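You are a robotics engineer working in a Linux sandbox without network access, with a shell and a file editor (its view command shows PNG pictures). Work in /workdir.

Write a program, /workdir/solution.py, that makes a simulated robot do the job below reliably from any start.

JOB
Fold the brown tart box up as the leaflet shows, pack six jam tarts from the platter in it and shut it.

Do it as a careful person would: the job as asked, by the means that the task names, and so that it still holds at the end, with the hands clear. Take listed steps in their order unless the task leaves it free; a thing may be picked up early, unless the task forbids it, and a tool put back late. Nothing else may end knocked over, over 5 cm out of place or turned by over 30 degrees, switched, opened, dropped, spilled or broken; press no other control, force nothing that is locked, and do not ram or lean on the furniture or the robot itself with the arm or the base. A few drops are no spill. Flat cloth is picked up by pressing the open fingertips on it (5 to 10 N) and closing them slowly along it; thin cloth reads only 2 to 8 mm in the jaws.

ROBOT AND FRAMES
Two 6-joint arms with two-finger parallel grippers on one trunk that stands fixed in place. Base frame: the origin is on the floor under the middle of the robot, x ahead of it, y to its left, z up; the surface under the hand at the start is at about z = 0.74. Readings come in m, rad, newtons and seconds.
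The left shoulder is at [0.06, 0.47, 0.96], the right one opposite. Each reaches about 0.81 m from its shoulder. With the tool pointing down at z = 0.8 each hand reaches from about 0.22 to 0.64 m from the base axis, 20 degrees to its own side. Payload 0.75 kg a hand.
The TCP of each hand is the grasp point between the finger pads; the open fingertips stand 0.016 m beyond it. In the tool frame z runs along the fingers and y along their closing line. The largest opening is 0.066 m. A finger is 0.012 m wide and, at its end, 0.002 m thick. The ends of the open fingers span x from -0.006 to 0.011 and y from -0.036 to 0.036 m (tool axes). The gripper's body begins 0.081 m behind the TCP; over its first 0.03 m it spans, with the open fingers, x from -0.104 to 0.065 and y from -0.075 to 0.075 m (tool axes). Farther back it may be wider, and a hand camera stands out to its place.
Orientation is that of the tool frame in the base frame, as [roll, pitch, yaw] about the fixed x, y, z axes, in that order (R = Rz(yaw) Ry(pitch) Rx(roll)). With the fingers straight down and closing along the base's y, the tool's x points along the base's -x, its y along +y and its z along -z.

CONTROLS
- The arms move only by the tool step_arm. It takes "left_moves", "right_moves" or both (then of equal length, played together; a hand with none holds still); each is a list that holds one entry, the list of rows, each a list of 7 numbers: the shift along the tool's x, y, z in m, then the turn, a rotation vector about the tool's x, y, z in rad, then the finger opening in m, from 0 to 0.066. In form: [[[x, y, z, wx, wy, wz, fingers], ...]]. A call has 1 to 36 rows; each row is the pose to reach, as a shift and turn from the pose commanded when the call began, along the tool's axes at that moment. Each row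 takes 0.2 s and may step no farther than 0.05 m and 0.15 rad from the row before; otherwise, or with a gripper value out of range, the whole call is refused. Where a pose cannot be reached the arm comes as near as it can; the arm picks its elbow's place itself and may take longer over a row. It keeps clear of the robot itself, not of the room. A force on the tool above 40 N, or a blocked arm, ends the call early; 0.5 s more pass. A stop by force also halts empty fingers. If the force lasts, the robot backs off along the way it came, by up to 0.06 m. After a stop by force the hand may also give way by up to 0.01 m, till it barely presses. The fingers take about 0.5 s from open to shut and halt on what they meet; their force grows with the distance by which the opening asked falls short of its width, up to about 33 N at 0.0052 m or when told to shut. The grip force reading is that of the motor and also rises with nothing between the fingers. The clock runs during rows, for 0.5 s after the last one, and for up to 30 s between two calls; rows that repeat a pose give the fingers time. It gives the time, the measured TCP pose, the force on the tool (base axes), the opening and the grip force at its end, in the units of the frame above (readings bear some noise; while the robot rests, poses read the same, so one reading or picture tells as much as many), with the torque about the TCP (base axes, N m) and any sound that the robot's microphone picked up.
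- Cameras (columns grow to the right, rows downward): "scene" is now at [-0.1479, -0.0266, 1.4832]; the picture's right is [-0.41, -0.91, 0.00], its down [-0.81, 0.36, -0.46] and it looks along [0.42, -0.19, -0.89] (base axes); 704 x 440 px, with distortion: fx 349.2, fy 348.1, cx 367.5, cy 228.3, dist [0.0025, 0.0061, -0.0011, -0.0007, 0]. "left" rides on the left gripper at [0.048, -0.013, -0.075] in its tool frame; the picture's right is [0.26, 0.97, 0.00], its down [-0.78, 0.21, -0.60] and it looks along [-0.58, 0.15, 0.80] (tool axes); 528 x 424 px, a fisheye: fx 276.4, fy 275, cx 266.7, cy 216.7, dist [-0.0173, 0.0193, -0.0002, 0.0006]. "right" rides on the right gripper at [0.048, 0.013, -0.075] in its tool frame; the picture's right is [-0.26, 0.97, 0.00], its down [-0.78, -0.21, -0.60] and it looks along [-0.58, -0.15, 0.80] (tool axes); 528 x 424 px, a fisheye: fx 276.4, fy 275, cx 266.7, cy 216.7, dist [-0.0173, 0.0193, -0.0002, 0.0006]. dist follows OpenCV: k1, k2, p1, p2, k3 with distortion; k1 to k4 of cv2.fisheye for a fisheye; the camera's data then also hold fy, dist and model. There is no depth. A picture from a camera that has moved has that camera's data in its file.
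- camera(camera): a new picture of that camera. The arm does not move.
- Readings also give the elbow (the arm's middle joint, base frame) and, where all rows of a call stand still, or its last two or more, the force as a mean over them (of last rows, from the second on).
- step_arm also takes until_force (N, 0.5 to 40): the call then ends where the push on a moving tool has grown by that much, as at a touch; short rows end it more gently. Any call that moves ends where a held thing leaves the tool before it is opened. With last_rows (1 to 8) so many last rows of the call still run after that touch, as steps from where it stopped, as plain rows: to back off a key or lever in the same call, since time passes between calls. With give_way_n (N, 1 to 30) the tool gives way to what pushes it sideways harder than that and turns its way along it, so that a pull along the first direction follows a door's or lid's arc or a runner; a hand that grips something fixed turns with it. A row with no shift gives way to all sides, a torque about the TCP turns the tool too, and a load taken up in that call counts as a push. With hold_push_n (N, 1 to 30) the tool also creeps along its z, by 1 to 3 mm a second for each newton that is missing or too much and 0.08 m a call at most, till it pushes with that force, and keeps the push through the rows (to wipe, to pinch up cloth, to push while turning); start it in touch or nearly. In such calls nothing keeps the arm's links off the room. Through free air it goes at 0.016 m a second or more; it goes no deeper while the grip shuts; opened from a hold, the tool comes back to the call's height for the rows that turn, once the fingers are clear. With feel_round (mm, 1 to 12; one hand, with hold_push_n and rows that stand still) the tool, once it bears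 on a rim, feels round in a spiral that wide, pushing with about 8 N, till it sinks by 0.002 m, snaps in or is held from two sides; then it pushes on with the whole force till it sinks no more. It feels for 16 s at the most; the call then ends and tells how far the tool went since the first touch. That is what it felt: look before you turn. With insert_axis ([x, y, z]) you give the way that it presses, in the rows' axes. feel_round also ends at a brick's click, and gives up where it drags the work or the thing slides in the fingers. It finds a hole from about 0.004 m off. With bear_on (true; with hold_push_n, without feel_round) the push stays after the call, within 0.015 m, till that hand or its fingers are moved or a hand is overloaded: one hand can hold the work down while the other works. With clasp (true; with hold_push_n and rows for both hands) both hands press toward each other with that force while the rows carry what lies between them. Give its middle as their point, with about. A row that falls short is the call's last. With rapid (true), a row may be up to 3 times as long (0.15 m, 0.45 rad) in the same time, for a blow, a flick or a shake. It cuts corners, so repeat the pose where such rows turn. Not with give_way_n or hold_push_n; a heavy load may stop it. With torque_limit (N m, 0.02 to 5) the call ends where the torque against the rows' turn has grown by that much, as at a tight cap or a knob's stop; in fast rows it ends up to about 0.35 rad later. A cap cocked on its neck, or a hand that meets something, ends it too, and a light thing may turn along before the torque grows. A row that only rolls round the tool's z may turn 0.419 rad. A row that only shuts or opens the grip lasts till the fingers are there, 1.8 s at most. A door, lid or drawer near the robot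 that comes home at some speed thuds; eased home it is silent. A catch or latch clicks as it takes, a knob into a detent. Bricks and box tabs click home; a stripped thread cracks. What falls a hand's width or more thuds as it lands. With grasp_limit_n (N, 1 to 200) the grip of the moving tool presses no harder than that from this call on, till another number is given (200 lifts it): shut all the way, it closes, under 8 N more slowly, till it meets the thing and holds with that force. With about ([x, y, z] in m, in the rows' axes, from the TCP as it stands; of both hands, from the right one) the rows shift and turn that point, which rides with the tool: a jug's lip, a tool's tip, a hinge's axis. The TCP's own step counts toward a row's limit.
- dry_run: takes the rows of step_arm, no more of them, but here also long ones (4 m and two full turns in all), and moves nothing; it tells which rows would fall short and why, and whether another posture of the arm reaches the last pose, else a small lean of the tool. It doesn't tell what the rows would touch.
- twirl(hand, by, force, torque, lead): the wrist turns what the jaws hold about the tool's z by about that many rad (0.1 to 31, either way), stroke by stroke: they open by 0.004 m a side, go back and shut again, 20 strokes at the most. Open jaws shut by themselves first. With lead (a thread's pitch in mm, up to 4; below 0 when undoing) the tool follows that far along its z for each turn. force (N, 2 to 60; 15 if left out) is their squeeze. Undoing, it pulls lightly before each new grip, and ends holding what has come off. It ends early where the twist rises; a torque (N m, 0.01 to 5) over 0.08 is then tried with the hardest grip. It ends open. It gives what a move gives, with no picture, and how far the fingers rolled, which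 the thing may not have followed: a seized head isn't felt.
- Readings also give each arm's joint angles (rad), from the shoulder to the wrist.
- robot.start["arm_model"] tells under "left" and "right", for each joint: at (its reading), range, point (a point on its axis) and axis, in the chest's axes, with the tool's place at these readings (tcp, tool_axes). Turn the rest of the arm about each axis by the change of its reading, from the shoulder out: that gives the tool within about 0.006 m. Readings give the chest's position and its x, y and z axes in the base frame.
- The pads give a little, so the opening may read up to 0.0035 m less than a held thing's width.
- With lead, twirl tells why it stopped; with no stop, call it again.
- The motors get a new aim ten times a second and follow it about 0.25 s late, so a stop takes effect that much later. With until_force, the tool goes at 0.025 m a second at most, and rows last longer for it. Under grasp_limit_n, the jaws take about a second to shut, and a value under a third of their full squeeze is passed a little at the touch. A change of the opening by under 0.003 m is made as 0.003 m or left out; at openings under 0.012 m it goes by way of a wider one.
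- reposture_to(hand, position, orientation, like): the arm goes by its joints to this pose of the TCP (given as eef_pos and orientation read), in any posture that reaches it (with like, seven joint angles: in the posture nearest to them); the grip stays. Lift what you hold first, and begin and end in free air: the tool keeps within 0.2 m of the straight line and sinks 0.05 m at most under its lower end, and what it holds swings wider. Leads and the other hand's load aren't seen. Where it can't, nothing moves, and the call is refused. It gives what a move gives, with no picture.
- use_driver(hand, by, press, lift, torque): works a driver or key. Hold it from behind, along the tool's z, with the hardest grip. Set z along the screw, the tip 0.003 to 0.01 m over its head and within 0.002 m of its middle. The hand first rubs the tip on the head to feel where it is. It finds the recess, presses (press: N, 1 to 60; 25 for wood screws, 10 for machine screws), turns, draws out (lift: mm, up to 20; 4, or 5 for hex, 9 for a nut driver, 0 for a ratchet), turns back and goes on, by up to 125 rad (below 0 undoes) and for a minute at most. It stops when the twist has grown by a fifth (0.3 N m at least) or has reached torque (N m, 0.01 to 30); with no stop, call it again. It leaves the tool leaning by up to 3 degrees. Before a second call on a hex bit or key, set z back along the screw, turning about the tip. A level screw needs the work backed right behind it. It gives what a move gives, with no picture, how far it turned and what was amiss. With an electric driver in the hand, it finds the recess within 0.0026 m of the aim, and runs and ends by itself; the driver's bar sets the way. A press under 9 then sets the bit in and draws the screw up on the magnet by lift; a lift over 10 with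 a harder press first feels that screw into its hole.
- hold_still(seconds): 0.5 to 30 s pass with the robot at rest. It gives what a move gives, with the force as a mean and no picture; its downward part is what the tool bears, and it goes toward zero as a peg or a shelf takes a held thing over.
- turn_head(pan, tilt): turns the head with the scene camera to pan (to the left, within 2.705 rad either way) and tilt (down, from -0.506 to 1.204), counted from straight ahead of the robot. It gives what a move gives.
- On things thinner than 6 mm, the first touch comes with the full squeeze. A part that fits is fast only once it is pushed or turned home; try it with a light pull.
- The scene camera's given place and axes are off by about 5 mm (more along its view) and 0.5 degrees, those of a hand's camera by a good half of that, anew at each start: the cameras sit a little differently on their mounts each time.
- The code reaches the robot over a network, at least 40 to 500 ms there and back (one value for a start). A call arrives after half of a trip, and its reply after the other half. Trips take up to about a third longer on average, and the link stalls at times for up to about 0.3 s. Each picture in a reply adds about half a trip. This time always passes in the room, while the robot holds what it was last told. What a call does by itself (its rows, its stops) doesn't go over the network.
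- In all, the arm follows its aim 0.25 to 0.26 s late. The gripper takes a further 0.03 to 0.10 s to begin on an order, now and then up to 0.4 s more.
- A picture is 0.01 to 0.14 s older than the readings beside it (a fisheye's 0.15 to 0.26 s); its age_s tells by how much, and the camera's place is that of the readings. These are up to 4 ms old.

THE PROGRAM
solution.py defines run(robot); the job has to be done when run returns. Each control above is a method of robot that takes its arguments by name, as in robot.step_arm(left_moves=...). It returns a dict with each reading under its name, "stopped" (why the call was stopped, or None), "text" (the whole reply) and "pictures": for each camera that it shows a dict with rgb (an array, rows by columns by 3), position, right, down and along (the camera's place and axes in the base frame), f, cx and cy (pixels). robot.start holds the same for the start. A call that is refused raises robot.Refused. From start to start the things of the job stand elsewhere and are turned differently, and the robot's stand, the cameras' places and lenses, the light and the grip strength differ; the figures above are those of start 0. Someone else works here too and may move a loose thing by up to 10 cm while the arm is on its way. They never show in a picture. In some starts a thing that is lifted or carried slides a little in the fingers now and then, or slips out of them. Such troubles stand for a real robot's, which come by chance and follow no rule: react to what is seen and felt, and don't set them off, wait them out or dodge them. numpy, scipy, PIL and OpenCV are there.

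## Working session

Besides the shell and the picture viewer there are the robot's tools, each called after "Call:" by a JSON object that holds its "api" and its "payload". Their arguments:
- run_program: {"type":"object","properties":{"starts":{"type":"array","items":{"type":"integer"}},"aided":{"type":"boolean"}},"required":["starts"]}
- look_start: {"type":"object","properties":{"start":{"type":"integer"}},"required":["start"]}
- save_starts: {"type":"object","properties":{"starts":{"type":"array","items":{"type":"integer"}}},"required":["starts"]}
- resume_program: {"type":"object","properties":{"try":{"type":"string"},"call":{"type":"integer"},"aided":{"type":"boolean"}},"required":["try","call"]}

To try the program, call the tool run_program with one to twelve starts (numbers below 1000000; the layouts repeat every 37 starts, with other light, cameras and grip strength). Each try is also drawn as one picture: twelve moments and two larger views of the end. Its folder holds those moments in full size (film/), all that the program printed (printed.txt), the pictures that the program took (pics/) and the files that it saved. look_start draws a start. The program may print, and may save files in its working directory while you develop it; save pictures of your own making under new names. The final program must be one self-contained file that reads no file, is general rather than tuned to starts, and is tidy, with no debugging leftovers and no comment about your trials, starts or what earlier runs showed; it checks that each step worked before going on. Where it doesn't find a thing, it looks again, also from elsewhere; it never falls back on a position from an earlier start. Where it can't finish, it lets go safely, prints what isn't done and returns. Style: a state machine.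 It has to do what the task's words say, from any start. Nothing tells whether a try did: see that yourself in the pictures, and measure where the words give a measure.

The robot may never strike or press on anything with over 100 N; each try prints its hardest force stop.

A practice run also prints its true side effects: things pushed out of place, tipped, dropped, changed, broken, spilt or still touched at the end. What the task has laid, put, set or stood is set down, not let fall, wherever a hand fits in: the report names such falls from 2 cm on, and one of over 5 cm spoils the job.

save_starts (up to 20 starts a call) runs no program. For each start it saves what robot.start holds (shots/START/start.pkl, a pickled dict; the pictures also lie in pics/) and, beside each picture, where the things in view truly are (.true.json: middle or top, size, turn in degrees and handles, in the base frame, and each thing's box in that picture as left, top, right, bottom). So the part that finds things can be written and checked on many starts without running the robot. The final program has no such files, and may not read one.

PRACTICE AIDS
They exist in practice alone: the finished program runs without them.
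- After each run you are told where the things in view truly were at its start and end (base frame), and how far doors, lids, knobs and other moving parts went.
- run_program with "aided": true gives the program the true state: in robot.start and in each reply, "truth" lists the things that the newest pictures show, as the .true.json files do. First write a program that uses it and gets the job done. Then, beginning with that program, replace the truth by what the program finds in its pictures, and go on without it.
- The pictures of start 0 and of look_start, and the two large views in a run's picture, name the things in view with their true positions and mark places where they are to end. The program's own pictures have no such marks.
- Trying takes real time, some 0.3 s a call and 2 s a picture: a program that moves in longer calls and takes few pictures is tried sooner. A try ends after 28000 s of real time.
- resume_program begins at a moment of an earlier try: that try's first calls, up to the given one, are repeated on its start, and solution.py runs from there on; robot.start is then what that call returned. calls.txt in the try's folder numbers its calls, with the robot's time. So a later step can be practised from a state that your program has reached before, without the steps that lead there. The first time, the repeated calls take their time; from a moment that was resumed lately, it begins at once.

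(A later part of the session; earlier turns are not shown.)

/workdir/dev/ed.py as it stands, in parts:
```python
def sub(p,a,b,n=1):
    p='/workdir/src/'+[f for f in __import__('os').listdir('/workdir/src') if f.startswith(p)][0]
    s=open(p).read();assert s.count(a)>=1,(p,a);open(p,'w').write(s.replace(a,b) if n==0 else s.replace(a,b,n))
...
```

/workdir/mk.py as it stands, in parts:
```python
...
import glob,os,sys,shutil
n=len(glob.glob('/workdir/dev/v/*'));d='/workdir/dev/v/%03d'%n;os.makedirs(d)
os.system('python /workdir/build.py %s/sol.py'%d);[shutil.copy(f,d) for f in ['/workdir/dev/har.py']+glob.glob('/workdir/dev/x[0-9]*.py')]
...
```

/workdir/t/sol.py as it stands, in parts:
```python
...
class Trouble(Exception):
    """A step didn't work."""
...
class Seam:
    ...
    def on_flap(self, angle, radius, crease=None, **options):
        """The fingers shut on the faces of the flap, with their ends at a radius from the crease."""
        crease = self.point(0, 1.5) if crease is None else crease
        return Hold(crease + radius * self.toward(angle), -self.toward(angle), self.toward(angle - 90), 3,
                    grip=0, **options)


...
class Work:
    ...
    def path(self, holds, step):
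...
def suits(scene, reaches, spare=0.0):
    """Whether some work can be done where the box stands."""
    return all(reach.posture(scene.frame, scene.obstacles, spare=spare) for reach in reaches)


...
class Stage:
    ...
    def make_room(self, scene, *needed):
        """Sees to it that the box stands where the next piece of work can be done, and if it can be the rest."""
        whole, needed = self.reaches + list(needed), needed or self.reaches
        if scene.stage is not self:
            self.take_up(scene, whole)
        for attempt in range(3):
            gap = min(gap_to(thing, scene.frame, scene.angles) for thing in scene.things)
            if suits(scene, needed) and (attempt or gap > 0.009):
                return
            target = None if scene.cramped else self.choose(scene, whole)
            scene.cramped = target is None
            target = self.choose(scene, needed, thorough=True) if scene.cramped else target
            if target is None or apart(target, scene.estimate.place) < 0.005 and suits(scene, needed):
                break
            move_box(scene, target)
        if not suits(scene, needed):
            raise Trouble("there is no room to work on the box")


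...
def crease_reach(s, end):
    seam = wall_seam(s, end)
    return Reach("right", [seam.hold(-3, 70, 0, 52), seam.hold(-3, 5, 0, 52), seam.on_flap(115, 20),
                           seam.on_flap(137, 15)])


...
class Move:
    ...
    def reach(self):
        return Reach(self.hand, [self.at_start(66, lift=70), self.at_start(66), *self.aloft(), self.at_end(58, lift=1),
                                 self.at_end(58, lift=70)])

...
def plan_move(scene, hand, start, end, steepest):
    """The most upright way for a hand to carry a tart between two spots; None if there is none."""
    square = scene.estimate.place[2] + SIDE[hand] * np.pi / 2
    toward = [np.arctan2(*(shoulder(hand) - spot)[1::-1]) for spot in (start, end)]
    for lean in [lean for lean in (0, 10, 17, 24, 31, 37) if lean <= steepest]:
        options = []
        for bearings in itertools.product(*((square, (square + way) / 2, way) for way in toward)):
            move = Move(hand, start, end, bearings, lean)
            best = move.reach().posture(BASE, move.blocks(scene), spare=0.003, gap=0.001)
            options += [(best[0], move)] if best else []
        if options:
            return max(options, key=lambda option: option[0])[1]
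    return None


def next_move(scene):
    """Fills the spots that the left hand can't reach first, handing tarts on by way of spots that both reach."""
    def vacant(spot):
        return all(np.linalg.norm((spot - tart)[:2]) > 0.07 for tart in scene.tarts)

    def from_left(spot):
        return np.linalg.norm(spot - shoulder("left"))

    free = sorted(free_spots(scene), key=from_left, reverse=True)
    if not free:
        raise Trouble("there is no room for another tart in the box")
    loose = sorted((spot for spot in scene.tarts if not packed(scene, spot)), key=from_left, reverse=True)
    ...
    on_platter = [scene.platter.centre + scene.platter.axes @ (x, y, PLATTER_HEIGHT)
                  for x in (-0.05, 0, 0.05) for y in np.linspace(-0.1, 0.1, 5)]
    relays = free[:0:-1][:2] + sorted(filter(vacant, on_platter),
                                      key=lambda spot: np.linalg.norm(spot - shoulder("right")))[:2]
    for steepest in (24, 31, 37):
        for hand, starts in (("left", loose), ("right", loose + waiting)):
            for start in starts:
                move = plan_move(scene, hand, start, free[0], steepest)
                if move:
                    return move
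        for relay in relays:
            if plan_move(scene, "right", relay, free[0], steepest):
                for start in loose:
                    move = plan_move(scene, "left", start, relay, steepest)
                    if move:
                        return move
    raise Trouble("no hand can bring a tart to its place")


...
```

```bash
cd /workdir; cat src/o_machine.py
```

```text
# ---------------------------------------------------------------- the job, as a state machine
# Each state looks at how far the job has got, does one piece of work and names the state that comes next.

CORNERS = ((-1, -1), (1, -1), (-1, 1), (1, 1))          # a side wall, and the end from which it is raised
ONE_SIDE = {corner: Stage(side_reaches(*corner)) for corner in CORNERS}
OTHER_SIDE = {corner: Stage(side_reaches(*corner) + EAR_REACHES, (0.425, -0.21, -6), 0.06) for corner in CORNERS}
EARS = Stage(EAR_REACHES, (0.425, -0.21, -6), 0.08)
TIPPING = Stage([PIN_CREASE, FRONT_CREASE], (0.425, -0.21, -2), 0.08)
CURL = Stage([curl_reach()], (0.425, -0.275, -3), 0.025)
FRONT = Stage(front_reaches() + [back_crease_reach()], (0.41, -0.19, -10), 0.012, lid_rises=True)
LID = Stage(LID_REACHES, (0.405, -0.155, 0), 0.025, lid_rises=True)
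PACK = Stage(pack_reaches(), (0.385, -0.14, -3), 0.035, lid_rises=True)


def survey(scene):
    """Finds the flat blank, the platter and the leaflet."""
    for hand in HANDS:
        scene.rig.reposture(hand, PARK[hand])
    blank = (0, None, None)
    for gaze in GAZES:
        scene.rig.turn_head(gaze)
        picture = scene.rig.picture("scene")
        scene.see_things(picture)
        blank = max(blank, find_blank(picture), key=lambda found: found[0])
        if blank[0] > 0.55 and scene.platter:
            scene.rig.turn_head(GAZES[0])
            scene.estimate.put_box((*blank[1], blank[2]), 12 * MM)
            scene.look()
            scene.bench_from = np.minimum(scene.bench_from, box_points(scene.estimate.poses()).min(0)[:2] - 0.035)
            return learn_right_arm
    raise Trouble("the blank or the platter can't be found")


def low_sides(scene):
    """The side walls that have yet to be raised; less will do once an ear that is folded in hinders the work."""
    return [s for s in SIDES if scene.angles[SIDES[s] + " side"]
            < (48 if max(scene.angles[ear_name(s, end)] for end in (1, -1)) > 40 else 66)]


def next_corner(scene):
    """The corner at which work on a side wall has been begun, or else the one that is best to reach; its stage."""
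    def way(corner):
        place = stages[corner].choose(scene, ONE_SIDE[corner].reaches)
        folded = scene.angles[ear_name(*corner)] > 40
        return 1.0 if place is None else apart(place, scene.estimate.place) + 0.2 * (corner[1] > 0) + 0.5 * folded

    low = low_sides(scene)
    stages = {corner: (OTHER_SIDE if len(low) == 1 else ONE_SIDE)[corner] for corner in CORNERS if corner[0] in low}
    corner = next((corner for corner in stages if stages[corner] is scene.stage), None) or min(stages, key=way)
    return corner, stages[corner]


def learn_right_arm(scene):
    """Looks at the blank with the right hand's camera: from wherever it reaches, then from close by."""
    way = scene.in_box_frame(shoulder("right")) * (1, 1, 0)
    views = [((0, -60, 0) + unit(way) * max(np.linalg.norm(way) - 440, back) + height * EZ, (0, -60, 0), turn)
             for back, height, turn in ((20, 290, 0), (90, 220, 40), (130, 250, -30))]
    used = calibrate(scene, "right", views)
    if used:
        scene.park("right")
        scene.see_things(scene.rig.picture("scene"))
        next_corner(scene)[1].make_room(scene)
    if used + calibrate(scene, "right", VIEWS["right"]) < 4:
        raise Trouble("the right hand's camera doesn't show the blank")
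    return raise_sides


def raise_sides(scene):
    if not low_sides(scene):
        return fold_ears
    (s, end), stage = next_corner(scene)
    side, ear = scene.angles[SIDES[s] + " side"], scene.angles[ear_name(s, end)]
    if side < 29:
        kind = "wall" if side >= 9 else "lever" if ear >= 11 else "ear"
        stage.make_room(scene, pinch_reach(s, end, kind))
        pinch_up(scene, s, end, kind)
    else:
        stage.make_room(scene, crease_reach(s, end))
        crease_side(scene, s, end)
    return raise_sides


def fold_ears(scene):
    if any(scene.angles[SIDES[s] + " side"] < 58 for s in low_sides(scene)):
        return raise_sides
    for s, end in ((-1, -1), (-1, 1), (1, 1), (1, -1)):
        if scene.angles[ear_name(s, end)] < 54:
            EARS.make_room(scene, sweep_reach(s, end))
            sweep_ear(scene, s, end)
            return fold_ears
    return learn_left_arm


def learn_left_arm(scene):
    scene.park("right")
    scene.see_things(scene.rig.picture("scene"))
    EARS.make_room(scene, PIN_FRONT)
    scene.park("right")
    if calibrate(scene, "left", VIEWS["left"]) < 2:
        raise Trouble("the left hand's camera doesn't show the box")
    return square_back_ears


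def square_back_ears(scene):
    for s in SIDES:
        ear = scene.angles[ear_name(s, -1)]
        if ear < 84:
            EARS.make_room(scene, squeeze_reach(s), PIN_FRONT)
            hold_box_down(scene, PIN_FRONT.pick(scene)[1])
            squeeze_ear(scene, s, 165 if ear < 76 else 170)
            return square_back_ears
    scene.park("left")
    return break_creases


def break_creases(scene):
    angles = scene.angles
    if min(angles[ear_name(s, 1)] for s in SIDES) < 45:
        return fold_ears
    if angles["inner"] < 40 and angles["front"] < 13:
        TIPPING.make_room(scene)
        break_front_crease(scene)
    elif angles["inner"] < 40:
        CURL.make_room(scene)
        curl_inner_wall(scene)
    elif angles["back"] < 15:
        FRONT.make_room(scene, back_crease_reach())
        break_back_crease(scene)
    else:
        return close_front
    return break_creases


def close_front(scene):
    FRONT.make_room(scene, *front_reaches())
    scene.clamp = roll_front_wall(scene)
    return latch_front


def latch_front(scene):
    if not latch_front_wall(scene, scene.clamp):
        raise Trouble("the front wall's tabs didn't click home")
    scene.expect({"front": (89, 12), "top": (85, 2), "inner": (94, 2), "far side": (89, 5), "near side": (89, 5)})
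    scene.look("right", 4 * MM)
    return check_front


def review_front(scene):
    """Sees how the front wall stands after the hands have had to let go of it."""
    scene.park(*HANDS)
    scene.expect({"front": (66, 14), "top": (45, 20), "inner": (85, 14), "far side": (78, 7), "near side": (78, 7),
                  "far front ear": (75, 8), "near front ear": (75, 8)})
    scene.look()
    return check_front


def check_front(scene):
    """With the hands off it, the front wall stays upright only if its tabs are in their slots."""
    if scene.angles["front"] < 80:
        return break_creases
    square = dict.fromkeys(("front", "far side", "near side", "far front ear", "near front ear"), (89.2, 0.5))
    scene.expect({**square, "top": (85, 2), "inner": (94, 2)})
    return fold_lid


def fold_lid(scene):
    angles = scene.angles
    raised = angles["back"] + angles["lid"] > 12
    flat = [s for s in SIDES if angles[SIDES[s] + " wing"] < 42]
    slanted = [s for s in SIDES if angles[SIDES[s] + " wing"] < 86]
    if not slanted and angles["flap"] > 40 and raised:
        return pack_tarts
    loose_flap = {"flap": (-12, 8)} if angles["flap"] < 20 else {}
    if flat and raised:
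        holds, results = wing_twist(flat[0]), {SIDES[flat[0]] + " wing": (56, 12), "back": (angles["back"], 4),
                                               "lid": (-3, 3), **loose_flap}
    elif angles["flap"] <= 40 and raised:
        holds, results = flap_fold, {"flap": (51, 10), "back": (16, 6), "lid": (-2, 3)}
    elif slanted and not flat and angles["flap"] > 40:
        s = slanted[0]
        LID.make_room(scene, brace_reach(), hem_reach(s))
        hold_box_down(scene, brace_reach())
        hem_wing(scene, s, (171 if s > 0 else 175) + 4 * (angles[SIDES[s] + " wing"] > 75))
        return fold_lid
    else:
        holds, results = lid_lift, {"back": (21, 7), "lid": (-2, 3), "far wing": (angles["far wing"], 3)}
    reach = held_reach(holds(angles))
    LID.make_room(scene, brace_reach(), reach)
    hold_box_down(scene, brace_reach())
    fold_by_grip(scene, holds, results)
    return fold_lid


def count_tarts(scene):
    find_all_tarts(scene)
    if len(scene.tarts) < 6:
        raise Trouble("not all six tarts can be found")
    return shut_lid if all(packed(scene, spot) for spot in scene.tarts) else place_tart


def pack_tarts(scene):
    scene.let_box_go()
    PACK.make_room(scene, *shut_reaches())
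    return count_tarts


def place_tart(scene):
    if all(packed(scene, spot) for spot in scene.tarts):
        return count_tarts
    move_tart(scene, next_move(scene))
    return place_tart


def shut_lid(scene):
    PACK.make_room(scene, *shut_reaches(), brace_reach(CLEAR_OF_FLAP))
    hold_box_down(scene, brace_reach(CLEAR_OF_FLAP))
    left, right = swing_lid_over(scene)
    if not tuck_flap(left):
        raise Trouble("the flap doesn't go in")
    press_lid_home(left)
    right.do([backstop(15), backstop(15).drawn_back(100)], rest=2)
    return check_lid


def check_lid(scene):
    """With the hands clear, sees whether the lid stays shut; if not, which step has to be done again."""
    scene.park(*HANDS)
    if lid_stands_open(scene):
        if scene.angles["lid"] > 10:
            scene.expect({"back": (49, 8), "lid": (49, 8), "flap": (40, 18)})
        scene.look(spread=10 * MM)
        square = all(scene.angles[SIDES[s] + " wing"] > 86 for s in SIDES)
        return count_tarts if square and scene.angles["flap"] > 35 else fold_lid
    scene.expect({"back": (88, 2), "lid": (87, 6), "flap": (90, 3)})
    scene.look(spread=8 * MM)
    work = Work(scene, lid_press_reach())
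    work.approach(work.last)
    if scene.angles["back"] + scene.angles["lid"] > 174:
        scene.park("left")
        return None
    press_lid_again(work)
    return check_lid


# For each state: what isn't done if it fails, how often it may run, and the state to go on with after trouble.
STATES_OF_JOB = {
    survey: ("the things are not found", 2, survey),
    learn_right_arm: ("the box is not folded", 3, learn_right_arm),
    raise_sides: ("the side walls are not up", 36, raise_sides),
    fold_ears: ("the ears are not folded in", 14, fold_ears),
    learn_left_arm: ("the box is only partly folded", 5, learn_left_arm),
    square_back_ears: ("the back ears are not square", 10, square_back_ears),
    break_creases: ("the front wall is not up", 26, break_creases),
    close_front: ("the front wall is not latched", 12, break_creases),
    latch_front: ("the front wall is not latched", 4, review_front),
    review_front: ("the front wall may not be latched", 6, review_front),
    check_front: ("the front wall may not be latched", 5, review_front),
    fold_lid: ("the lid's wings and flap are not folded", 18, fold_lid),
    pack_tarts: ("the tarts are not packed", 3, pack_tarts),
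    count_tarts: ("the tarts are not all packed", 12, count_tarts),
    place_tart: ("the tarts are not all packed", 34, count_tarts),
    shut_lid: ("the lid is not shut", 4, check_lid),
    check_lid: ("the lid may not be quite shut", 7, check_lid),
}


class Job:
    def __init__(self, robot):
        self.scene, self.state = Scene(robot), survey
        self.runs = dict.fromkeys(STATES_OF_JOB, 0)

    def step(self):
        """Runs the present state; after trouble the hands let go and the box is looked at afresh."""
        undone, most, fallback = STATES_OF_JOB[self.state]
        self.runs[self.state] += 1
        if self.runs[self.state] > most:
            print(f"Giving up: {undone}, and nothing after that is done.")
            self.state = None
            return self.attempt(self.scene.withdraw, lambda: self.scene.park(*HANDS))
        try:
            self.state = self.state(self.scene)
        except (Trouble, self.scene.rig.robot.Refused) as trouble:
            print(f"Trying again, as {trouble}.")
            self.state = fallback
            self.attempt(self.scene.withdraw)
            if fallback is not survey:
                self.scene.estimate.doubt_folds()
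                self.attempt(lambda: self.scene.look(spread=10 * MM))

    def attempt(self, *actions):
        for action in actions:
            try:
                action()
            except (Trouble, self.scene.rig.robot.Refused) as trouble:
                print(f"Going on, though {trouble}.")


def run(robot):
    job = Job(robot)
    while job.state:
        job.step()
```

```bash
cd /workdir; cat t/mock.py; cat dev/ed.py; nproc; cat src/f_motion.py
```

```text
from common import *
import sol, traceback
L=pickle.load(open('/workdir/t/layouts2.pkl','rb'))
START=pickle.load(open('/workdir/shots/3/start.pkl','rb'))
class Refused(Exception): pass
class Fake:
    Refused=Refused
    def __init__(s):
        s.start=START;s.clock=0;s.calls=0;s.pics=0
        s.q={h:np.delete(START[h+'_joint angles'],2) for h in HANDS}
        s.cmd={h:s.q[h]-SAG*gravity_torque(h,s.q[h]) for h in HANDS}
        s.w={h:.066 for h in HANDS};s.worst=0
    def reply(s,text=''):
        r={'stopped':None,'text':text}
        for h in HANDS:
            q=s.rig.arms[h].aim;p,R=forward(h,q)
            r.update({h+'_eef_pos':p,h+'_orientation':Rotation.from_matrix(R).as_euler('xyz'),h+'_joint angles':np.insert(q,2,0),h+'_ft_force':[0,0,20],h+'_torque':[0,0,0],h+'_grip_width':s.w[h],h+'_gripper_force':0})
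        return r
    def step_arm(s,left_moves=None,right_moves=None,**o):
        names=[f.name for f in traceback.extract_stack()]
        held=.042 if 'move_tart' in names else .003
        text='click'
        for h,m in(('left',left_moves),('right',right_moves)):
            if m is None: continue
            rows=np.array(m[0]);assert 1<=len(rows)<=36
            last=np.zeros(7);p0,r0=forward(h,s.cmd[h]);q=s.cmd[h]
            for row in rows:
                assert np.linalg.norm(row[:3]-last[:3])<=.05 and np.linalg.norm(rotvec(rot(last[3:6]).T@rot(row[3:6])))<=.15,(row,last)
                assert 0<=row[6]<=.066
                last=row;qq=inverse(h,p0+r0@row[:3],r0@rot(row[3:6]),q)
                if abs(qq-q).max()>.9: print('   big joint step',h,(qq-q).round(2),names[-6:-2])
                if np.linalg.norm(forward(h,qq)[0]-p0-r0@row[:3])>.001 or joint_margin(qq)<0: print('   unreachable',h,names[-6:-2])
                q=qq
            s.cmd[h]=s.rig.arms[h].command.copy()
            if abs(q-s.cmd[h]).max()>.02: print('   branch differs',h,q,s.cmd[h],names[-6:-2])
            s.w[h]=max(rows[-1,6],.0095 if h=='left' and ('roll_front_wall' in names or 'latch_front_wall' in names) else held)
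            if 'pinch_up' in names and o.get('grasp_limit_n',200)<50: s.w[h]=min(.066,rows[-1,6]+.009)
        s.clock+=.2*len(rows)+.8;s.calls+=1
        return s.reply(text)
    def reposture_to(s,hand,like,**k):
        s.cmd[hand]=np.delete(like,2);s.clock+=3;return s.reply()
    def turn_head(s,**k): s.clock+=1.5;return s.reply()
def mock(i,verbose=False):
    l=L[i];robot=Fake();job=Job(robot);scene=job.scene;robot.rig=scene.rig
    def see(self,picture=None):
        centre,yaw=l["platter"];self.platter=self.platter or Block((*centre,TABLE_Z),rot_z(yaw),(*PLATTER_HALF,PLATTER_HEIGHT))
        if not self.tarts: self.tarts=[t.copy() for t in l['tarts'][:6]]
        foot,yaw=l['leaflet'];axes,(width,height)=leaflet_axes(yaw),LEAFLET_SIZE
        self.leaflet=self.leaflet or Block((*foot,TABLE_Z)+axes@(0.042,0,height/2),axes,(0.05,width/2+0.005,height/2+0.005))
    def look(self,hand=None,spread=0): robot.pics+=1+bool(hand);robot.clock+=2
    Scene.see_things=see;Scene.look=look;Rig.picture=lambda s,c:None
    sol.find_blank=lambda p:(1,np.array(l['box'][0]),l['box'][1])
    class F:
        def __init__(s,*a): robot.pics+=2;robot.clock+=2
        def agreement(s): return [1,1]
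    sol.Fit=F;Estimate.fit_fingers=lambda *a:2
    sol.spot_tart=lambda scene,hand,spot:spot.copy()
    sol.find_all_tarts=lambda scene:scene.park(*HANDS);sol.lid_stands_open=lambda scene:False
    odrag=getattr(sol,'odrag',sol.move_box);sol.odrag=odrag;log=[]
    def drag(scene,target):
        log.append('%s(%.0f,%.0f,%.0f)'%(job.state.__name__[:6],target[0]*1e3,target[1]*1e3,target[2]/DEG));odrag(scene,target)
    sol.move_box=drag
    opush=getattr(sol,'opush',sol.push_aside);sol.opush=opush
    def push(scene,name):
        c=getattr(scene,name).centre.copy();opush(scene,name);d=getattr(scene,name).centre-c;log.append('PUSH%s%s'%(name[0],(d*1000).round()[:2]))
        if name=='platter': scene.tarts=[t+d for t in scene.tarts]
    sol.push_aside=push
    oinit=getattr(sol,'oinit',Work.__init__);sol.oinit=oinit
    def init(self,*a):
        oinit(self,*a)
        if self.posture[4]<0: log.append('[neg %s]'%traceback.extract_stack()[-2].name)
    Work.__init__=init
    t0=time.process_time()
    while job.state:
        st=job.state;t=time.process_time();c=robot.clock
        try: job.runs[st]+=1;job.state=st(scene)
        except Trouble as e:
            print(i,'FAIL',st.__name__,e,[f.name for f in traceback.extract_tb(e.__traceback__)][1:],' '.join(log),flush=True);return
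        if verbose: print('  ',st.__name__,'%.0f s robot, %.1f s cpu'%(robot.clock-c,time.process_time()-t))
        if job.runs[st]>40: print(i,'LOOP',st.__name__);return
    print(i,'ok clock %.0f cpu %.0f pics %d tartmoves %d'%(robot.clock,time.process_time()-t0,robot.pics,job.runs[place_tart]-1),' '.join(log),flush=True)
if __name__=='__main__':
    ids=eval(sys.argv[1])
    for i in ids: mock(i,len(ids)==1)
def sub(p,a,b,n=1):
    p='/workdir/src/'+[f for f in __import__('os').listdir('/workdir/src') if f.startswith(p)][0]
    s=open(p).read();assert s.count(a)>=1,(p,a);open(p,'w').write(s.replace(a,b) if n==0 else s.replace(a,b,n))
def between(p,a,b,new):
    p='/workdir/src/'+[f for f in __import__('os').listdir('/workdir/src') if f.startswith(p)][0]
    s=open(p).read();i=s.index(a);j=s.index(b,i) if b else len(s);open(p,'w').write(s[:i]+new+s[j:])
2
# ---------------------------------------------------------------- moving the arms

OPEN = 0.066
NARROWEST = 0.005                           # a smaller opening is asked as none, as the jaws leave out small steps
TIP = 0.016                                 # the fingertips beyond the TCP
SAG = np.array([0, 0.145, 0.13, 0.65, 0.5, 0]) * DEG            # per N m of weight
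GIVE = np.array([0.6, 0.145, 0.13, 0.65, 0.5, 2.5]) * DEG       # per N m of load
PLAY = np.array([0.3, 0.22, 0.28, 0.13, 0.12, 0.28]) * DEG      # half the dead band of friction
PLAY_BY_LOAD = np.array([0, 0.065, 0.05, 0, 0, 0]) * DEG
MOST_ROWS = 36


class Trouble(Exception):
    """A step didn't work."""


class Slip(Trouble):
    """Fingertips slid off what they pressed on."""


def follow(hand, q, poses):
    """The joints for poses in a row, from a posture on; None where one is out of reach."""
    result = []
    for position, axes in poses:
        q = inverse(hand, position, axes, q)
        if joint_margin(q) < 0:
            return None
        result.append(q)
    return result


def line(start, end, step=0.03, turn=0.1):
    """Poses along a straight line between two poses, without the first."""
    (p0, r0), (p1, r1) = start, end
    spin = rotvec(r0.T @ r1)
    count = max(1, int(np.ceil(max(np.linalg.norm(p1 - p0) / step, np.linalg.norm(spin) / turn) - 1e-6)))
    return [(p0 + (p1 - p0) * k / count, r0 @ rot(spin * k / count)) for k in range(1, count + 1)]


def swing(hand, start, end):
    """Joints along a straight line between two postures, without the first."""
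    poses = [forward(hand, start + (end - start) * t) for t in np.linspace(0, 1, 13)]
    pace = max(max(np.linalg.norm(b[0] - a[0]) / 0.042, np.linalg.norm(rotvec(a[1].T @ b[1])) / 0.13)
               for a, b in zip(poses, poses[1:]))
    count = max(1, int(np.ceil(max(12 * pace, abs(end - start).max() / 0.2))))
    return [start + (end - start) * k / count for k in range(1, count + 1)]


class Arm:
    """What is known of one arm: readings, the pose it aims at, and the command that gets it there."""

    def __init__(self, hand, estimate, reply):
        self.hand, self.estimate = hand, estimate
        self.read(reply)
        self.grip = OPEN
        self.slack = np.zeros(6)        # where the joints stand in their dead bands
        self.bias = np.zeros(6)         # what the model of sag and friction misses here
        self.aim = self.joints.copy()
        self.command = self.joints - SAG * gravity_torque(hand, self.joints)

    def read(self, reply):
        hand = self.hand
        self.tool_reading = (np.array(reply[hand + "_eef_pos"]),
                             Rotation.from_euler("xyz", reply[hand + "_orientation"]).as_matrix())
        rough = np.delete(reply[hand + "_joint angles"], 2)
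        fine = inverse(hand, *self.tool_reading, rough)
        self.joints = fine if abs(fine - rough).max() < 0.005 else rough
        self.force = np.array(reply.get(hand + "_mean force", reply[hand + "_ft_force"]))
        self.torque = np.array(reply[hand + "_torque"])
        self.width = reply[hand + "_grip_width"]
        self.squeeze = reply[hand + "_gripper_force"]

    @property
    def true_joints(self):
        return self.estimate.true_joints(self.hand, self.joints)

    @property
    def pose(self):
        """Where the TCP truly is."""
        return forward(self.hand, self.true_joints)

    @property
    def aimed_joints(self):
        return self.estimate.true_joints(self.hand, self.aim)

    @property
    def aimed_pose(self):
        return forward(self.hand, self.aimed_joints)

    def restart(self):
        """After a stop the robot takes the place it has got to as its command."""
        self.aim, self.slack = self.joints.copy(), np.zeros(6)
        self.command = self.joints - SAG * gravity_torque(self.hand, self.joints) + self.bias

    def commands(self, path):
        """Commands, with sag and friction made up for, for a list of (true joints, opening, push)."""
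        result, last = [], self.command
        for q, grip, push in path:
            aim = self.estimate.reading_for(self.hand, q)
            load = gravity_torque(self.hand, aim)
            band = PLAY + PLAY_BY_LOAD * abs(load)
            if np.isscalar(push) and push:
                self.slack *= 0.7
            else:
                self.slack = np.clip(self.slack + 8 * (aim - self.aim), -band, band)
            self.bias *= np.exp(-abs(aim - self.aim).max() / 0.8)
            self.aim, self.grip = aim, self.grip if grip is None else float(min(grip, OPEN)) * (grip > NARROWEST)
            tcp, tool, points, joint_axes = chain(self.hand, q)
            effort = cross(joint_axes, tcp + TIP * tool[:, 2] - points) @ (-push * EZ if np.isscalar(push) else push)
            command = aim - SAG * load + GIVE * effort + self.slack + self.bias
            (p0, r0), (p1, r1) = forward(self.hand, last), forward(self.hand, command)
            count = int(max(np.linalg.norm(p1 - p0) / 0.046, np.linalg.norm(rotvec(r0.T @ r1)) / 0.14)) + 1
            result += [(last + (command - last) * k / count, self.grip) for k in range(1, count + 1)]
            last = command
        return result

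    def correct(self):
        """Learns from how far the joints are off their aims; only for an arm that touches nothing."""
        error = self.aim - self.joints
        band = PLAY + PLAY_BY_LOAD * abs(gravity_torque(self.hand, self.aim))
        off = abs(error) > np.array([0.05, 0.05, 0.07, 0.15, 0.12, 0.25]) * DEG
        onward = self.slack * np.sign(error) > 0.8 * band
        self.bias = np.clip(self.bias + off * error * np.where(onward, 1.0, 0.5), -1.5 * DEG, 1.5 * DEG)
        self.slack = np.where(off, np.sign(error) * band, self.slack)

    def rows(self, commands):
        position, axes = forward(self.hand, self.command)
        result = []
        for q, grip in commands:
            p, r = forward(self.hand, q)
            result.append([*map(float, axes.T @ (p - position)), *map(float, rotvec(axes.T @ r)), grip])
        self.command = commands[-1][0]
        return [result]


class Rig:
    """The robot: both arms, the cameras and the estimate that they feed."""

    def __init__(self, robot):
        self.robot = robot
        self.estimate = Estimate()
        self.arms = {hand: Arm(hand, self.estimate, robot.start) for hand in HANDS}
        self.heard = ""
        self.stops = 0
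        table, card = bench_palette(Picture("scene", robot.start["pictures"]["scene"]))
        tables = {camera: bench_palette(Picture(camera, data))[0] for camera, data in robot.start["pictures"].items()}
        self.palettes = {camera: (own, own + card - table) for camera, own in tables.items()}

    def take(self, reply):
        for arm in self.arms.values():
            arm.read(reply)
        self.heard += reply["text"]
        return reply

    def play(self, paths, rest=0, **options):
        """Plays paths of one or both hands together.  Returns why the robot stopped, if it did."""
        paths = {hand: self.arms[hand].commands(path + path[-1:] * rest) for hand, path in paths.items()}
        length = max(len(path) for path in paths.values())
        paths = {hand: path + path[-1:] * (length - len(path)) for hand, path in paths.items()}
        first = 0
        while first < length:
            count = self.rows_that_fit(paths, first, length)
            moves = {hand + "_moves": self.arms[hand].rows(path[first:first + count])
                     for hand, path in paths.items()}
            reply = self.take(self.robot.step_arm(**moves, **options))
            if reply["stopped"] or "out of reach" in reply["text"]:
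                self.stops += 1
                for hand in HANDS if reply["stopped"] else paths:
                    self.arms[hand].restart()
                return reply["stopped"] or "out of reach"
            first += count
        return None

    @staticmethod
    def rows_that_fit(paths, first, length):
        count = min(MOST_ROWS, length - first)
        for hand, path in paths.items():
            start = forward(hand, path[first][0])[1]
            for k in range(count):
                if np.linalg.norm(rotvec(start.T @ forward(hand, path[first + k][0])[1])) > 2.5:
                    count = k
                    break
        return count

    def settle(self, hand, within=0.8 * MM, tries=4):
        """Brings a free hand to its aim."""
        arm = self.arms[hand]
        for _ in range(tries):
            if np.linalg.norm(arm.pose[0] - arm.aimed_pose[0]) < within:
                return
            arm.correct()
            if self.play({hand: [(arm.aimed_joints, None, 0)]}, rest=1):
                return

    def reposture(self, hand, q):
        """Goes to a posture by the joints, which also makes the command known exactly."""
        arm = self.arms[hand]
        arm.bias[:] = 0
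        command = arm.commands([(q, None, 0)])[-1][0]
        position, axes = forward(hand, command)
        self.take(self.robot.reposture_to(
            hand=hand, position=position.tolist(), like=np.insert(command, 2, 0).tolist(),
            orientation=Rotation.from_matrix(axes).as_euler("xyz").tolist()))
        arm.command = command

    def picture(self, camera):
        data = self.robot.camera(camera=camera)["pictures"][camera]
        if camera == "scene":
            picture = Picture(camera, data)
        else:
            arm = self.arms[camera]
            picture = Picture(camera, data, arm.joints, arm.tool_reading)
        picture.sort_colours(self.palettes[camera])
        self.estimate.place_camera(picture)
        return picture

    def turn_head(self, toward):
        """Turns the scene camera to a spot on the table."""
        pan = float(np.arctan2(toward[1], toward[0] + 0.15))
        tilt = float(np.arctan2(0.74, np.hypot(toward[1], toward[0] + 0.15)))
        self.take(self.robot.turn_head(pan=pan, tilt=min(tilt, 1.2)))
```

```bash
cd /workdir; cat src/h_holds.py src/i_scene.py
```

```text
# ---------------------------------------------------------------- holds
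# A hold is a place of the hand in the box's frame: in mm and degrees, with z counted from the table.

PIN = 32            # the push that pins the card to the table; friction in the joints takes about 12 N of it
FIRM = 200          # the hardest grip
REACH = 0.597       # from the shoulder to the wrist
BASE = table_frame((0, 0, 0))


def sind(angle):
    return np.sin(angle * DEG)


def cosd(angle):
    return np.cos(angle * DEG)


def heading(angle):
    return np.array([cosd(angle), sind(angle)])


def steps(start, end, size):
    """Even steps from one value to another, without the first."""
    return np.linspace(start, end, max(1, int(np.ceil(abs(end - start) / size - 1e-9))) + 1)[1:]


def blend(start, end, count):
    """Even steps from one row of values to another, both included."""
    return np.linspace(np.array(start, float), np.array(end, float), count + 1)


class Hold:
    def __init__(self, point, along, closing, width, finger=0, grip=None, push=0):
        """`point` is the end of the pad ahead (1) or behind (-1) along `closing`, or the middle (0).

        `grip` is the opening asked for, if not `width`; `push` is a force, or just its downward part."""
        self.axes = tool_axes(np.asarray(along, float), np.asarray(closing, float))
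        self.middle = np.asarray(point, float) - finger * width / 2 * self.axes[:, 1]
        self.width = width
        self.grip = width if grip is None else grip
        self.push = push

    def pose(self, frame, turned):
        axes = frame[1] @ self.axes * [turned, turned, 1]
        return frame[0] + frame[1] @ self.middle * MM - axes @ TIP_CENTRE, axes

    def but(self, **changes):
        hold = copy.copy(self)
        vars(hold).update(changes)
        return hold

    def moved(self, shift):
        return self.but(middle=self.middle + shift)

    def drawn_back(self, distance):
        return self.moved(-distance * self.axes[:, 2]).but(push=0)

    def opened(self, width):
        return self.but(width=width, grip=width, push=0)

    def swung(self, pivot, axis, angle):
        turn = rot(axis * angle * DEG)
        return self.but(axes=turn @ self.axes, middle=pivot + turn @ (self.middle - pivot))


class Seam:
    """The upright plane across a crease that lies on the table: u runs outward from the crease."""

    def __init__(self, x, y, out, length=0.0):
        self.origin, self.out, self.length = np.array([x, y, 0.0]), np.asarray(out, float), length

    def point(self, u, z):
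        return self.origin + u * self.out + z * EZ

    def toward(self, angle):
        return cosd(angle) * self.out + sind(angle) * EZ

    def hold(self, u, z, lean, width, **options):
        """The inner fingertip at (u, z), with the hand leaning inward."""
        return Hold(self.point(u, z), self.toward(lean - 90), self.toward(lean), width, -1, **options)

    def on_flap(self, angle, radius, crease=None, **options):
        """The fingers shut on the faces of the flap, with their ends at a radius from the crease."""
        crease = self.point(0, 1.5) if crease is None else crease
        return Hold(crease + radius * self.toward(angle), -self.toward(angle), self.toward(angle - 90), 3,
                    grip=0, **options)


def on_panel(name, angles, point, along, **options):
    """The fingers shut on the faces of a panel; the point and their direction are given as it lies flat."""
    r, t = panel_poses((np.zeros(3), np.eye(3)), angles)[name]
    return Hold(r @ point + t / MM, r @ along, r @ EZ, 3, grip=0, **options)


def side_hold(s, angle, y, lean, radius, **options):
    """The fingers shut on a side wall from above, the wrist leaning toward the front."""
    return on_panel(SIDES[s] + " side", {SIDES[s] + " side": angle}, (s * (SIDE_X + radius), y, 0),
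                    (-s * cosd(lean), -sind(lean), 0), **options)


def leaning(out, side):
    """Axes for fingers that close along y, with the wrist leaning out over the front and toward the near side."""
    turn = rot(-out * DEG * EX)
    return -(cosd(side) * turn @ EZ - sind(side) * EX), turn @ EY


class Reach:
    """The holds that outline a piece of work for one hand, and the ways round that the hand may take."""

    def __init__(self, hand, holds, ways=(1, -1)):
        self.hand, self.holds, self.ways = hand, holds, ways

    def posture(self, frame, blocks, other=None, near=None, spare=0.0, gap=0.004):
        """The way round and the posture in which the hand gets through best: (score, turned, joints) or None."""
        hand, best = self.hand, None
        for turned in self.ways:
            corners = [hold.pose(frame, turned) for hold in self.holds]
            if max(np.linalg.norm(p - WRIST_TO_TCP * r[:, 2] - shoulder(hand)) for p, r in corners) > REACH - spare:
                continue
            poses, widths = corners[:1], [self.holds[0].width * MM]
            for a, b, hold in zip(corners, corners[1:], self.holds[1:]):
                poses += line(a, b, 0.06, 0.18)
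                widths += [hold.width * MM] * (len(poses) - len(widths))
            path = follow(hand, inverse(hand, *poses[0]), poses)
            if path is None or np.array(path)[:, 4].min() < 0.18 + 4 * spare:
                continue
            slack, room = min(map(joint_margin, path)), clearance(hand, path, widths, blocks, other).min()
            if slack > 0.04 + 4 * spare and room > gap + spare:
                score = min(slack, 0.3) + 10 * min(room, 0.035) - 0.1 * abs(np.array(path)[:, 3]).max()
                score -= 0 if near is None else 0.04 * abs(path[0] - near).max()
                if best is None or score > best[0]:
                    best = (score, turned, path[0])
        return best


class Choice:
    """Ways to do one piece of work, the best first; each is a row of arguments for `reach_for`."""

    def __init__(self, reach_for, ways):
        self.ways, self.reaches = ways, [reach_for(*way) for way in ways]

    def posture(self, *arguments, **options):
        return next(filter(None, (reach.posture(*arguments, **options) for reach in self.reaches)), None)

    def pick(self, scene):
        """The way to take where the box stands now, and its reach."""
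        options = list(zip(self.ways, self.reaches))
        return next((option for spare in (0.004, 0) for option in options
                     if option[1].posture(scene.frame, scene.obstacles, spare=spare)), options[0])


class Work:
    """One hand at one piece of work."""

    def __init__(self, scene, reach, frame=None, blocks=None):
        self.scene, self.rig, self.hand = scene, scene.rig, reach.hand
        self.arm = self.rig.arms[self.hand]
        self.frame = scene.frame if frame is None else frame
        blocks = scene.obstacles if blocks is None else blocks
        other = scene.other_arm(self.hand)
        best = (reach.posture(self.frame, blocks, other, self.arm.aimed_joints)
                or reach.posture(self.frame, blocks, other, self.arm.aimed_joints, gap=-0.004))
        if best is None:
            raise Trouble(f"the {self.hand} hand can't work there")
        _, self.turned, self.posture = best
        self.last = reach.holds[0]

    @property
    def width(self):
        return self.arm.width / MM

    def fingertip(self, finger=0):
        """Where the end of a pad truly is."""
        position, axes = self.arm.pose
        tip = position + axes @ (TIP_CENTRE + finger * self.turned * self.arm.width / 2 * EY)
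        return (tip - self.frame[0]) @ self.frame[1] / MM

    def approach(self, hold, look=True):
        """Travels to a hold in free air, and looks at the box from there."""
        goal = inverse(self.hand, *hold.pose(self.frame, self.turned), self.posture)
        self.scene.travel(self.hand, goal, hold.grip * MM)
        self.last = hold
        if look:
            self.look()

    def look(self, spread=2 * MM):
        self.scene.look(self.hand, spread)
        frame = self.scene.frame
        if np.linalg.norm(frame[0] - self.frame[0]) + 0.2 * np.linalg.norm(frame[1][0] - self.frame[1][0]) > 0.04:
            raise Trouble("the box isn't where it was")
        self.frame = frame

    def reaches(self, hold):
        return follow(self.hand, self.arm.aimed_joints, [hold.pose(self.frame, self.turned)]) is not None

    def path(self, holds, step):
        poses, extras, last = [], [], self.arm.aimed_pose
        for hold in holds:
            poses += line(last, hold.pose(self.frame, self.turned), step, 0.12)
            push = hold.push if np.isscalar(hold.push) else self.frame[1] @ hold.push
            extras += [(hold.grip * MM, push)] * (len(poses) - len(extras))
            last = poses[-1]
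        joints = follow(self.hand, self.arm.aimed_joints, poses)
        if joints is None:
            raise Trouble(f"the {self.hand} hand can't reach its work")
        return [(q, *extra) for q, extra in zip(joints, extras)]

    def do(self, holds, squeeze=FIRM, rest=1, step=0.025):
        """Goes through the holds.  Returns False if it stopped because a held thing left the fingers."""
        stopped = self.rig.play({self.hand: self.path(holds, step)}, rest, grasp_limit_n=squeeze)
        self.last = holds[-1]
        if stopped and "left the tool" not in stopped:
            raise Trouble(f"the {self.hand} hand was stopped ({stopped})")
        return not stopped

    def carry(self, holds, squeeze=FIRM, rest=1, step=0.025):
        """Goes through holds in which the fingers have to keep what they hold."""
        if not self.do(holds, squeeze, rest, step):
            raise Trouble(f"the {self.hand} hand lost its hold")

    def arrive(self, hold):
        """Goes to a hold that touches nothing, exactly."""
        self.do([hold])
        self.rig.settle(self.hand)

    def clamp(self, holds, widest=6.5):
        """Goes through holds in which the fingers shut, and waits for them.  Returns whether they hold a panel."""
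        self.do(holds, rest=2)
        if self.width > 4:
            self.do(holds[-1:] * 3)
        return 0.8 < self.width < widest

    def take_card(self, hold):
        """Shuts the fingers on a panel that stands between them."""
        if not self.clamp([hold.but(push=0)] * 3):
            raise Trouble(f"the {self.hand} hand missed the card")

    def let_go(self, width=24, distance=70):
        hold = self.last.opened(width)
        ease = [self.last.but(push=self.last.push / 2), self.last.but(push=0)] if np.any(self.last.push) else []
        self.do(ease + [hold] * 3 + [hold.drawn_back(distance)], rest=2)

    def lift_off(self, distance=80):
        """Takes the push off fingertips that press on something, and draws them back."""
        self.do([self.last.but(push=self.last.push / 2), self.last.moved(4 * EZ).but(push=0),
                 self.last.moved(4 * EZ).drawn_back(distance)], rest=2)
# ---------------------------------------------------------------- what stands on the table

PARK = {hand: inverse(hand, np.array([0.30, 0.47 * SIDE[hand], 1.07]), DOWN) for hand in HANDS}
GAZES = ((0.42, -0.14), (0.42, -0.4), (0.42, 0.12))         # spots on the bench that the head turns to
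REFOLD = {"top": 3, "lid": 4}       # how much less than the other folds these may change unforeseen


class Scene:
    """The box, the things around it, and the ways between them."""

    def __init__(self, robot):
        self.rig = Rig(robot)
        self.estimate = self.rig.estimate
        self.platter = self.leaflet = None
        self.tarts = []
        self.pushed = set()     # the things that have been pushed aside
        self.pinches = collections.Counter()    # how often each side wall has been pinched, and in which way
        self.bench_from = (0.245, -0.72)        # the box is safe on the bench this near and this far to the right
        self.clamp = None       # the left hand's work while it holds the front wall together
        self.stage = None       # the stage of the work that the box has been placed for
        self.cramped = False    # whether no one place suits all of that stage
        self.steady = None      # the left hand's work while it holds the box down, and the count of stops before it

    @property
    def frame(self):
        return table_frame(self.estimate.place)

    @property
    def angles(self):
        return self.estimate.angles

    @property
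    def things(self):
        """What stands on the bench beside the box."""
        return ([thing for thing in (self.platter, self.leaflet) if thing]
                + [Tart(spot) for spot in self.tarts if not self.holds(spot)])

    @property
    def obstacles(self):
        return [SHOULDER_PLATE] + self.things + [Tart(spot) for spot in self.tarts if self.holds(spot)]

    def holds(self, spot):
        """Whether a spot lies within the box."""
        return abs(self.in_box_frame(spot)[:2]).max() < 90

    def in_box_frame(self, point):
        origin, axes = self.frame
        return (point - origin) @ axes / MM

    def expect(self, folds):
        """Takes note of the angle that each of some folds is about to have, and by how much it may differ."""
        for fold, (angle, spread) in folds.items():
            self.estimate.expect(fold, angle, spread)

    def other_arm(self, hand):
        arm = self.rig.arms[OTHER[hand]]
        return arm_points(arm.hand, arm.true_joints, arm.width)

    def travel(self, hand, goal, grip=None):
        arm = self.rig.arms[hand]
        blocks = self.obstacles + [TABLE] + box_blocks(self.estimate.poses())
        route = find_route(hand, arm.aimed_joints, goal, max(arm.width, grip or 0), blocks, self.other_arm(hand))
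        stopped = self.rig.play({hand: [(q, grip, 0) for q in route]}, rest=2, grasp_limit_n=FIRM)
        if stopped:
            raise Trouble(f"the {hand} hand was stopped on its way ({stopped})")

    def park(self, *hands):
        if "left" in hands:
            self.let_box_go()
        for hand in hands:
            if abs(self.rig.arms[hand].aimed_joints - PARK[hand]).max() > 0.2:
                self.travel(hand, PARK[hand], OPEN)

    def let_box_go(self):
        if self.steady:
            (work, _), self.steady = self.steady, None
            work.lift_off(90)

    def withdraw(self):
        """Lets go of everything and draws both hands back, whatever they were doing."""
        self.steady = None
        for hand in HANDS[::-1]:
            arm = self.rig.arms[hand]
            position, axes = arm.pose
            if position[2] > TABLE_Z + 0.14 and arm.squeeze < 2:
                continue
            arm.aim = arm.joints.copy()
            grip = min(OPEN, arm.width + 0.018)
            path = [(arm.aimed_joints, grip, 0)] * 3
            for shift in (0.02 * EZ - 0.07 * axes[:, 2], -0.07 * axes[:, 2], 0.06 * EZ, 0.02 * EZ):
                way = follow(hand, arm.aimed_joints, line((position, axes), (position + shift, axes), 0.015))
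                if way:
                    path += [(q, grip, 0) for q in way]
                    break
            for _ in range(2):
                if not self.rig.play({hand: path}, rest=2, grasp_limit_n=FIRM):
                    break
        for hand, arm in self.rig.arms.items():
            if arm.pose[0][2] > TABLE_Z + 0.06:
                self.rig.reposture(hand, arm.aimed_joints)

    def see_things(self, picture):
        """Places the platter, its tarts and the leaflet, as far as a picture shows them plainly."""
        score, centre, yaw = find_platter(picture)
        if score > 0.55:
            self.platter = Block((*centre, TABLE_Z), rot_z(yaw), (*PLATTER_HALF, PLATTER_HEIGHT))
            spots = find_tarts(picture, centre - 0.17, centre + 0.17, TABLE_Z + PLATTER_HEIGHT)
            self.tarts = [spot for spot in spots if self.platter.distance(spot) < 0.005][:6]
        score, foot, yaw = find_leaflet(picture)
        if score > 0.25:
            axes, (width, height) = leaflet_axes(yaw), LEAFLET_SIZE
            self.leaflet = Block((*foot, TABLE_Z) + axes @ (0.042, 0, height / 2), axes,
                                 (0.05, width / 2 + 0.005, height / 2 + 0.005))

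    def look(self, hand=None, spread=2 * MM):
        """Brings the box's place and folds up to date; it may have been pushed by about `spread`."""
        self.estimate.loosen_box(spread)
        doubts = {fold: self.estimate.doubt(fold) for fold in FOLDS}
        pictures = [self.rig.picture(camera) for camera in ("scene", hand) if camera]
        fit = self.match(pictures)
        for gaze in GAZES:
            if fit:
                break
            self.withdraw()
            self.park(*HANDS)
            self.rig.turn_head(gaze)
            fit = self.match([self.rig.picture("scene")])
            self.rig.turn_head(GAZES[0])
            if fit and hand:
                raise Trouble("the box was out of sight")
        if not fit:
            raise Trouble("the box can't be found")
        fit = self.review(fit)
        for fold, doubt in doubts.items():
            if len(fit.pictures) == 1 and doubt > 4:        # the scene camera alone doesn't settle a fold
                self.expect({fold: (self.angles[fold], 0.8 * doubt)})
        self.estimate.last_seen = self.angles
        return fit

    def review(self, fit):
        """Looks over the whole range of each fold whose panel the pictures don't bear out."""
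        estimate = self.estimate
        for fold in FOLDS:
            if fit.support(fold) < 0.3:
                found, angles = (estimate.x, estimate.cov), estimate.angles
                fit.undo()
                self.expect({name: (angles[name], 22) for name in carried_by(fold) if fit.support(name) < 0.3})
                other = Fit(estimate, fit.pictures)
                if other.support(fold) > 0.45 and other.score > fit.score + 7:
                    fit = other
                else:
                    estimate.x, estimate.cov = found
        return fit

    def match(self, pictures):
        """Fits the box as it is expected, or else as moved or as folded otherwise; None if nothing fits."""
        estimate = self.estimate
        near = Fit(estimate, pictures)
        if len(pictures) > 1 and near.agreement()[1] < 0.5:
            near.undo()
            near = Fit(estimate, pictures[:1])
        if near.agreement()[0] > 0.75:
            return near
        best, found, share = near, (estimate.x, estimate.cov), np.nan_to_num(near.agreement()[0])
        for refold, shift in ((False, True), (True, False), (True, True)):
            misfits = [fold for fold in FOLDS if refold and best.agreement(carried_by(fold))[0] < 0.55]
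            if share > 0.75 or refold and not misfits:
                break
            near.undo()
            if shift:
                estimate.put_box(search_box(estimate, pictures[0]), 5 * MM)
            for fold in misfits:
                estimate.expect(fold, estimate.angles[fold], max(estimate.doubt(fold), REFOLD.get(fold, 12)))
            fit = Fit(estimate, pictures)
            if fit.agreement()[0] > max(0.55, share + 0.1):
                best, found, share = fit, (estimate.x, estimate.cov), fit.agreement()[0]
        if share > 0.5:
            estimate.x, estimate.cov = found
            return best
        near.undo()
        return None
```

```bash
cd /workdir; python - <<'E'
import sys
sys.path.insert(0,'/workdir/dev')
from ed import *
sub('k','''seam.on_flap(115, 20),
                           seam.on_flap(137, 15)])''','''seam.on_flap(82, 12),
                           seam.on_flap(115, 20), seam.on_flap(137, 15)])''')
sub('j','''            if suits(scene, needed) and (attempt or gap > 0.009):''','''            if suits(scene, needed) and (attempt or gap > 0.009 or any(map(scene.holds, scene.tarts))):''')
sub('n','''(0, 10, 17, 24, 31, 37) if lean''','''(0, 10, 17, 24, 31, 37, 43, 49) if lean''')
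sub('n','''                    if move:
                        return move
    raise Trouble("no hand''','''                    if move:
                        return move
    for start, spot in itertools.product(loose, sorted(filter(vacant, on_platter), key=from_left)[:6]):
        move = from_left(spot) < from_left(start) - 0.04 and plan_move(scene, "left", start, spot, 49)
        if move:
            return move
    raise Trouble("no hand''')
sub('n','''    """Fills the spots that the left hand can't reach first, handing tarts on by way of spots that both reach."""''','''    """Fills the spots that the left hand can't reach first, handing tarts on by way of spots that both reach.

    A tart that is too far off for that is first fetched nearer on the platter."""''')
E
cat t/common.py; cat build.py; cat mk.py
```

```text
import os,sys,pickle,glob,time,json
os.system('python /workdir/build.py /workdir/t/sol.py');sys.path.insert(0,'/workdir/t')
from sol import *
np.set_printoptions(precision=1,suppress=True,linewidth=220)
TN={'left side':'far side','right side':'near side','left front ear':'far front ear','right front ear':'near front ear','left back ear':'far back ear','right back ear':'near back ear','front wall':'front','wall top':'top','inner wall':'inner','back wall':'back','lid':'lid','lid flap':'flap','left lid wing':'far wing','right lid wing':'near wing'}
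def overlay(rgb,sight,s=1.5,crop=True):
    p=sight.picture
    if p.camera=='scene': s*=2
    im=cv2.resize(np.array(rgb),None,fx=s,fy=s,interpolation=cv2.INTER_CUBIC)
    for u,m,o in zip(sight.pixels,sight.strength,sight.outline):
        cv2.circle(im,tuple(int(round(a)) for a in (u+.5)*s-.5),1,((0,0,255) if o else (0,255,255)) if m>.15 else (255,255,255) if m==0 else (255,0,0),-1)
    if p.camera=='scene':
        c=(np.median(sight.pixels,0)*s).astype(int);w,h=int(264*s/2),int(212*s/2)
        im=cv2.copyMakeBorder(im,h,h,w,w,0)[c[1]:c[1]+2*h,c[0]:c[0]+2*w][h//2:h//2+h,w//2:w//2+w]
    return im
def grid(ims,cols,out='/tmp/m.png'):
    h=max(i.shape[0] for i in ims);w=max(i.shape[1] for i in ims);W=np.zeros((h*((len(ims)+cols-1)//cols),w*cols,3),np.uint8)
    for k,i in enumerate(ims): W[h*(k//cols):h*(k//cols)+i.shape[0],w*(k%cols):w*(k%cols)+i.shape[1]]=i
    cv2.imwrite(out,W[...,::-1])
import glob,sys
parts=sorted(glob.glob('/workdir/src/?_*.py'))
open(sys.argv[1] if len(sys.argv)>1 else '/workdir/solution.py','w').write('\n\n'.join(open(p).read().rstrip('\n')+'\n' for p in parts))
"""python mk.py ['until expr'] ['hook code'] : writes a practice solution.py that runs the present sources under the harness"""
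import glob,os,sys,shutil
n=len(glob.glob('/workdir/dev/v/*'));d='/workdir/dev/v/%03d'%n;os.makedirs(d)
os.system('python /workdir/build.py %s/sol.py'%d);[shutil.copy(f,d) for f in ['/workdir/dev/har.py']+glob.glob('/workdir/dev/x[0-9]*.py')]
until=sys.argv[1] if len(sys.argv)>1 and sys.argv[1] else 'False';hook=sys.argv[2] if len(sys.argv)>2 else 'pass'
open('/workdir/solution.py','w').write('import sys\nsys.path.insert(0,%r)\nimport har,sol\nfrom sol import *\ndef hook(job):\n    scene=job.scene\n    %s\ndef run(robot):\n    har.main(robot,lambda job: %s,hook)\n'%(d,hook.replace('\n','\n    '),until));print(d)
```

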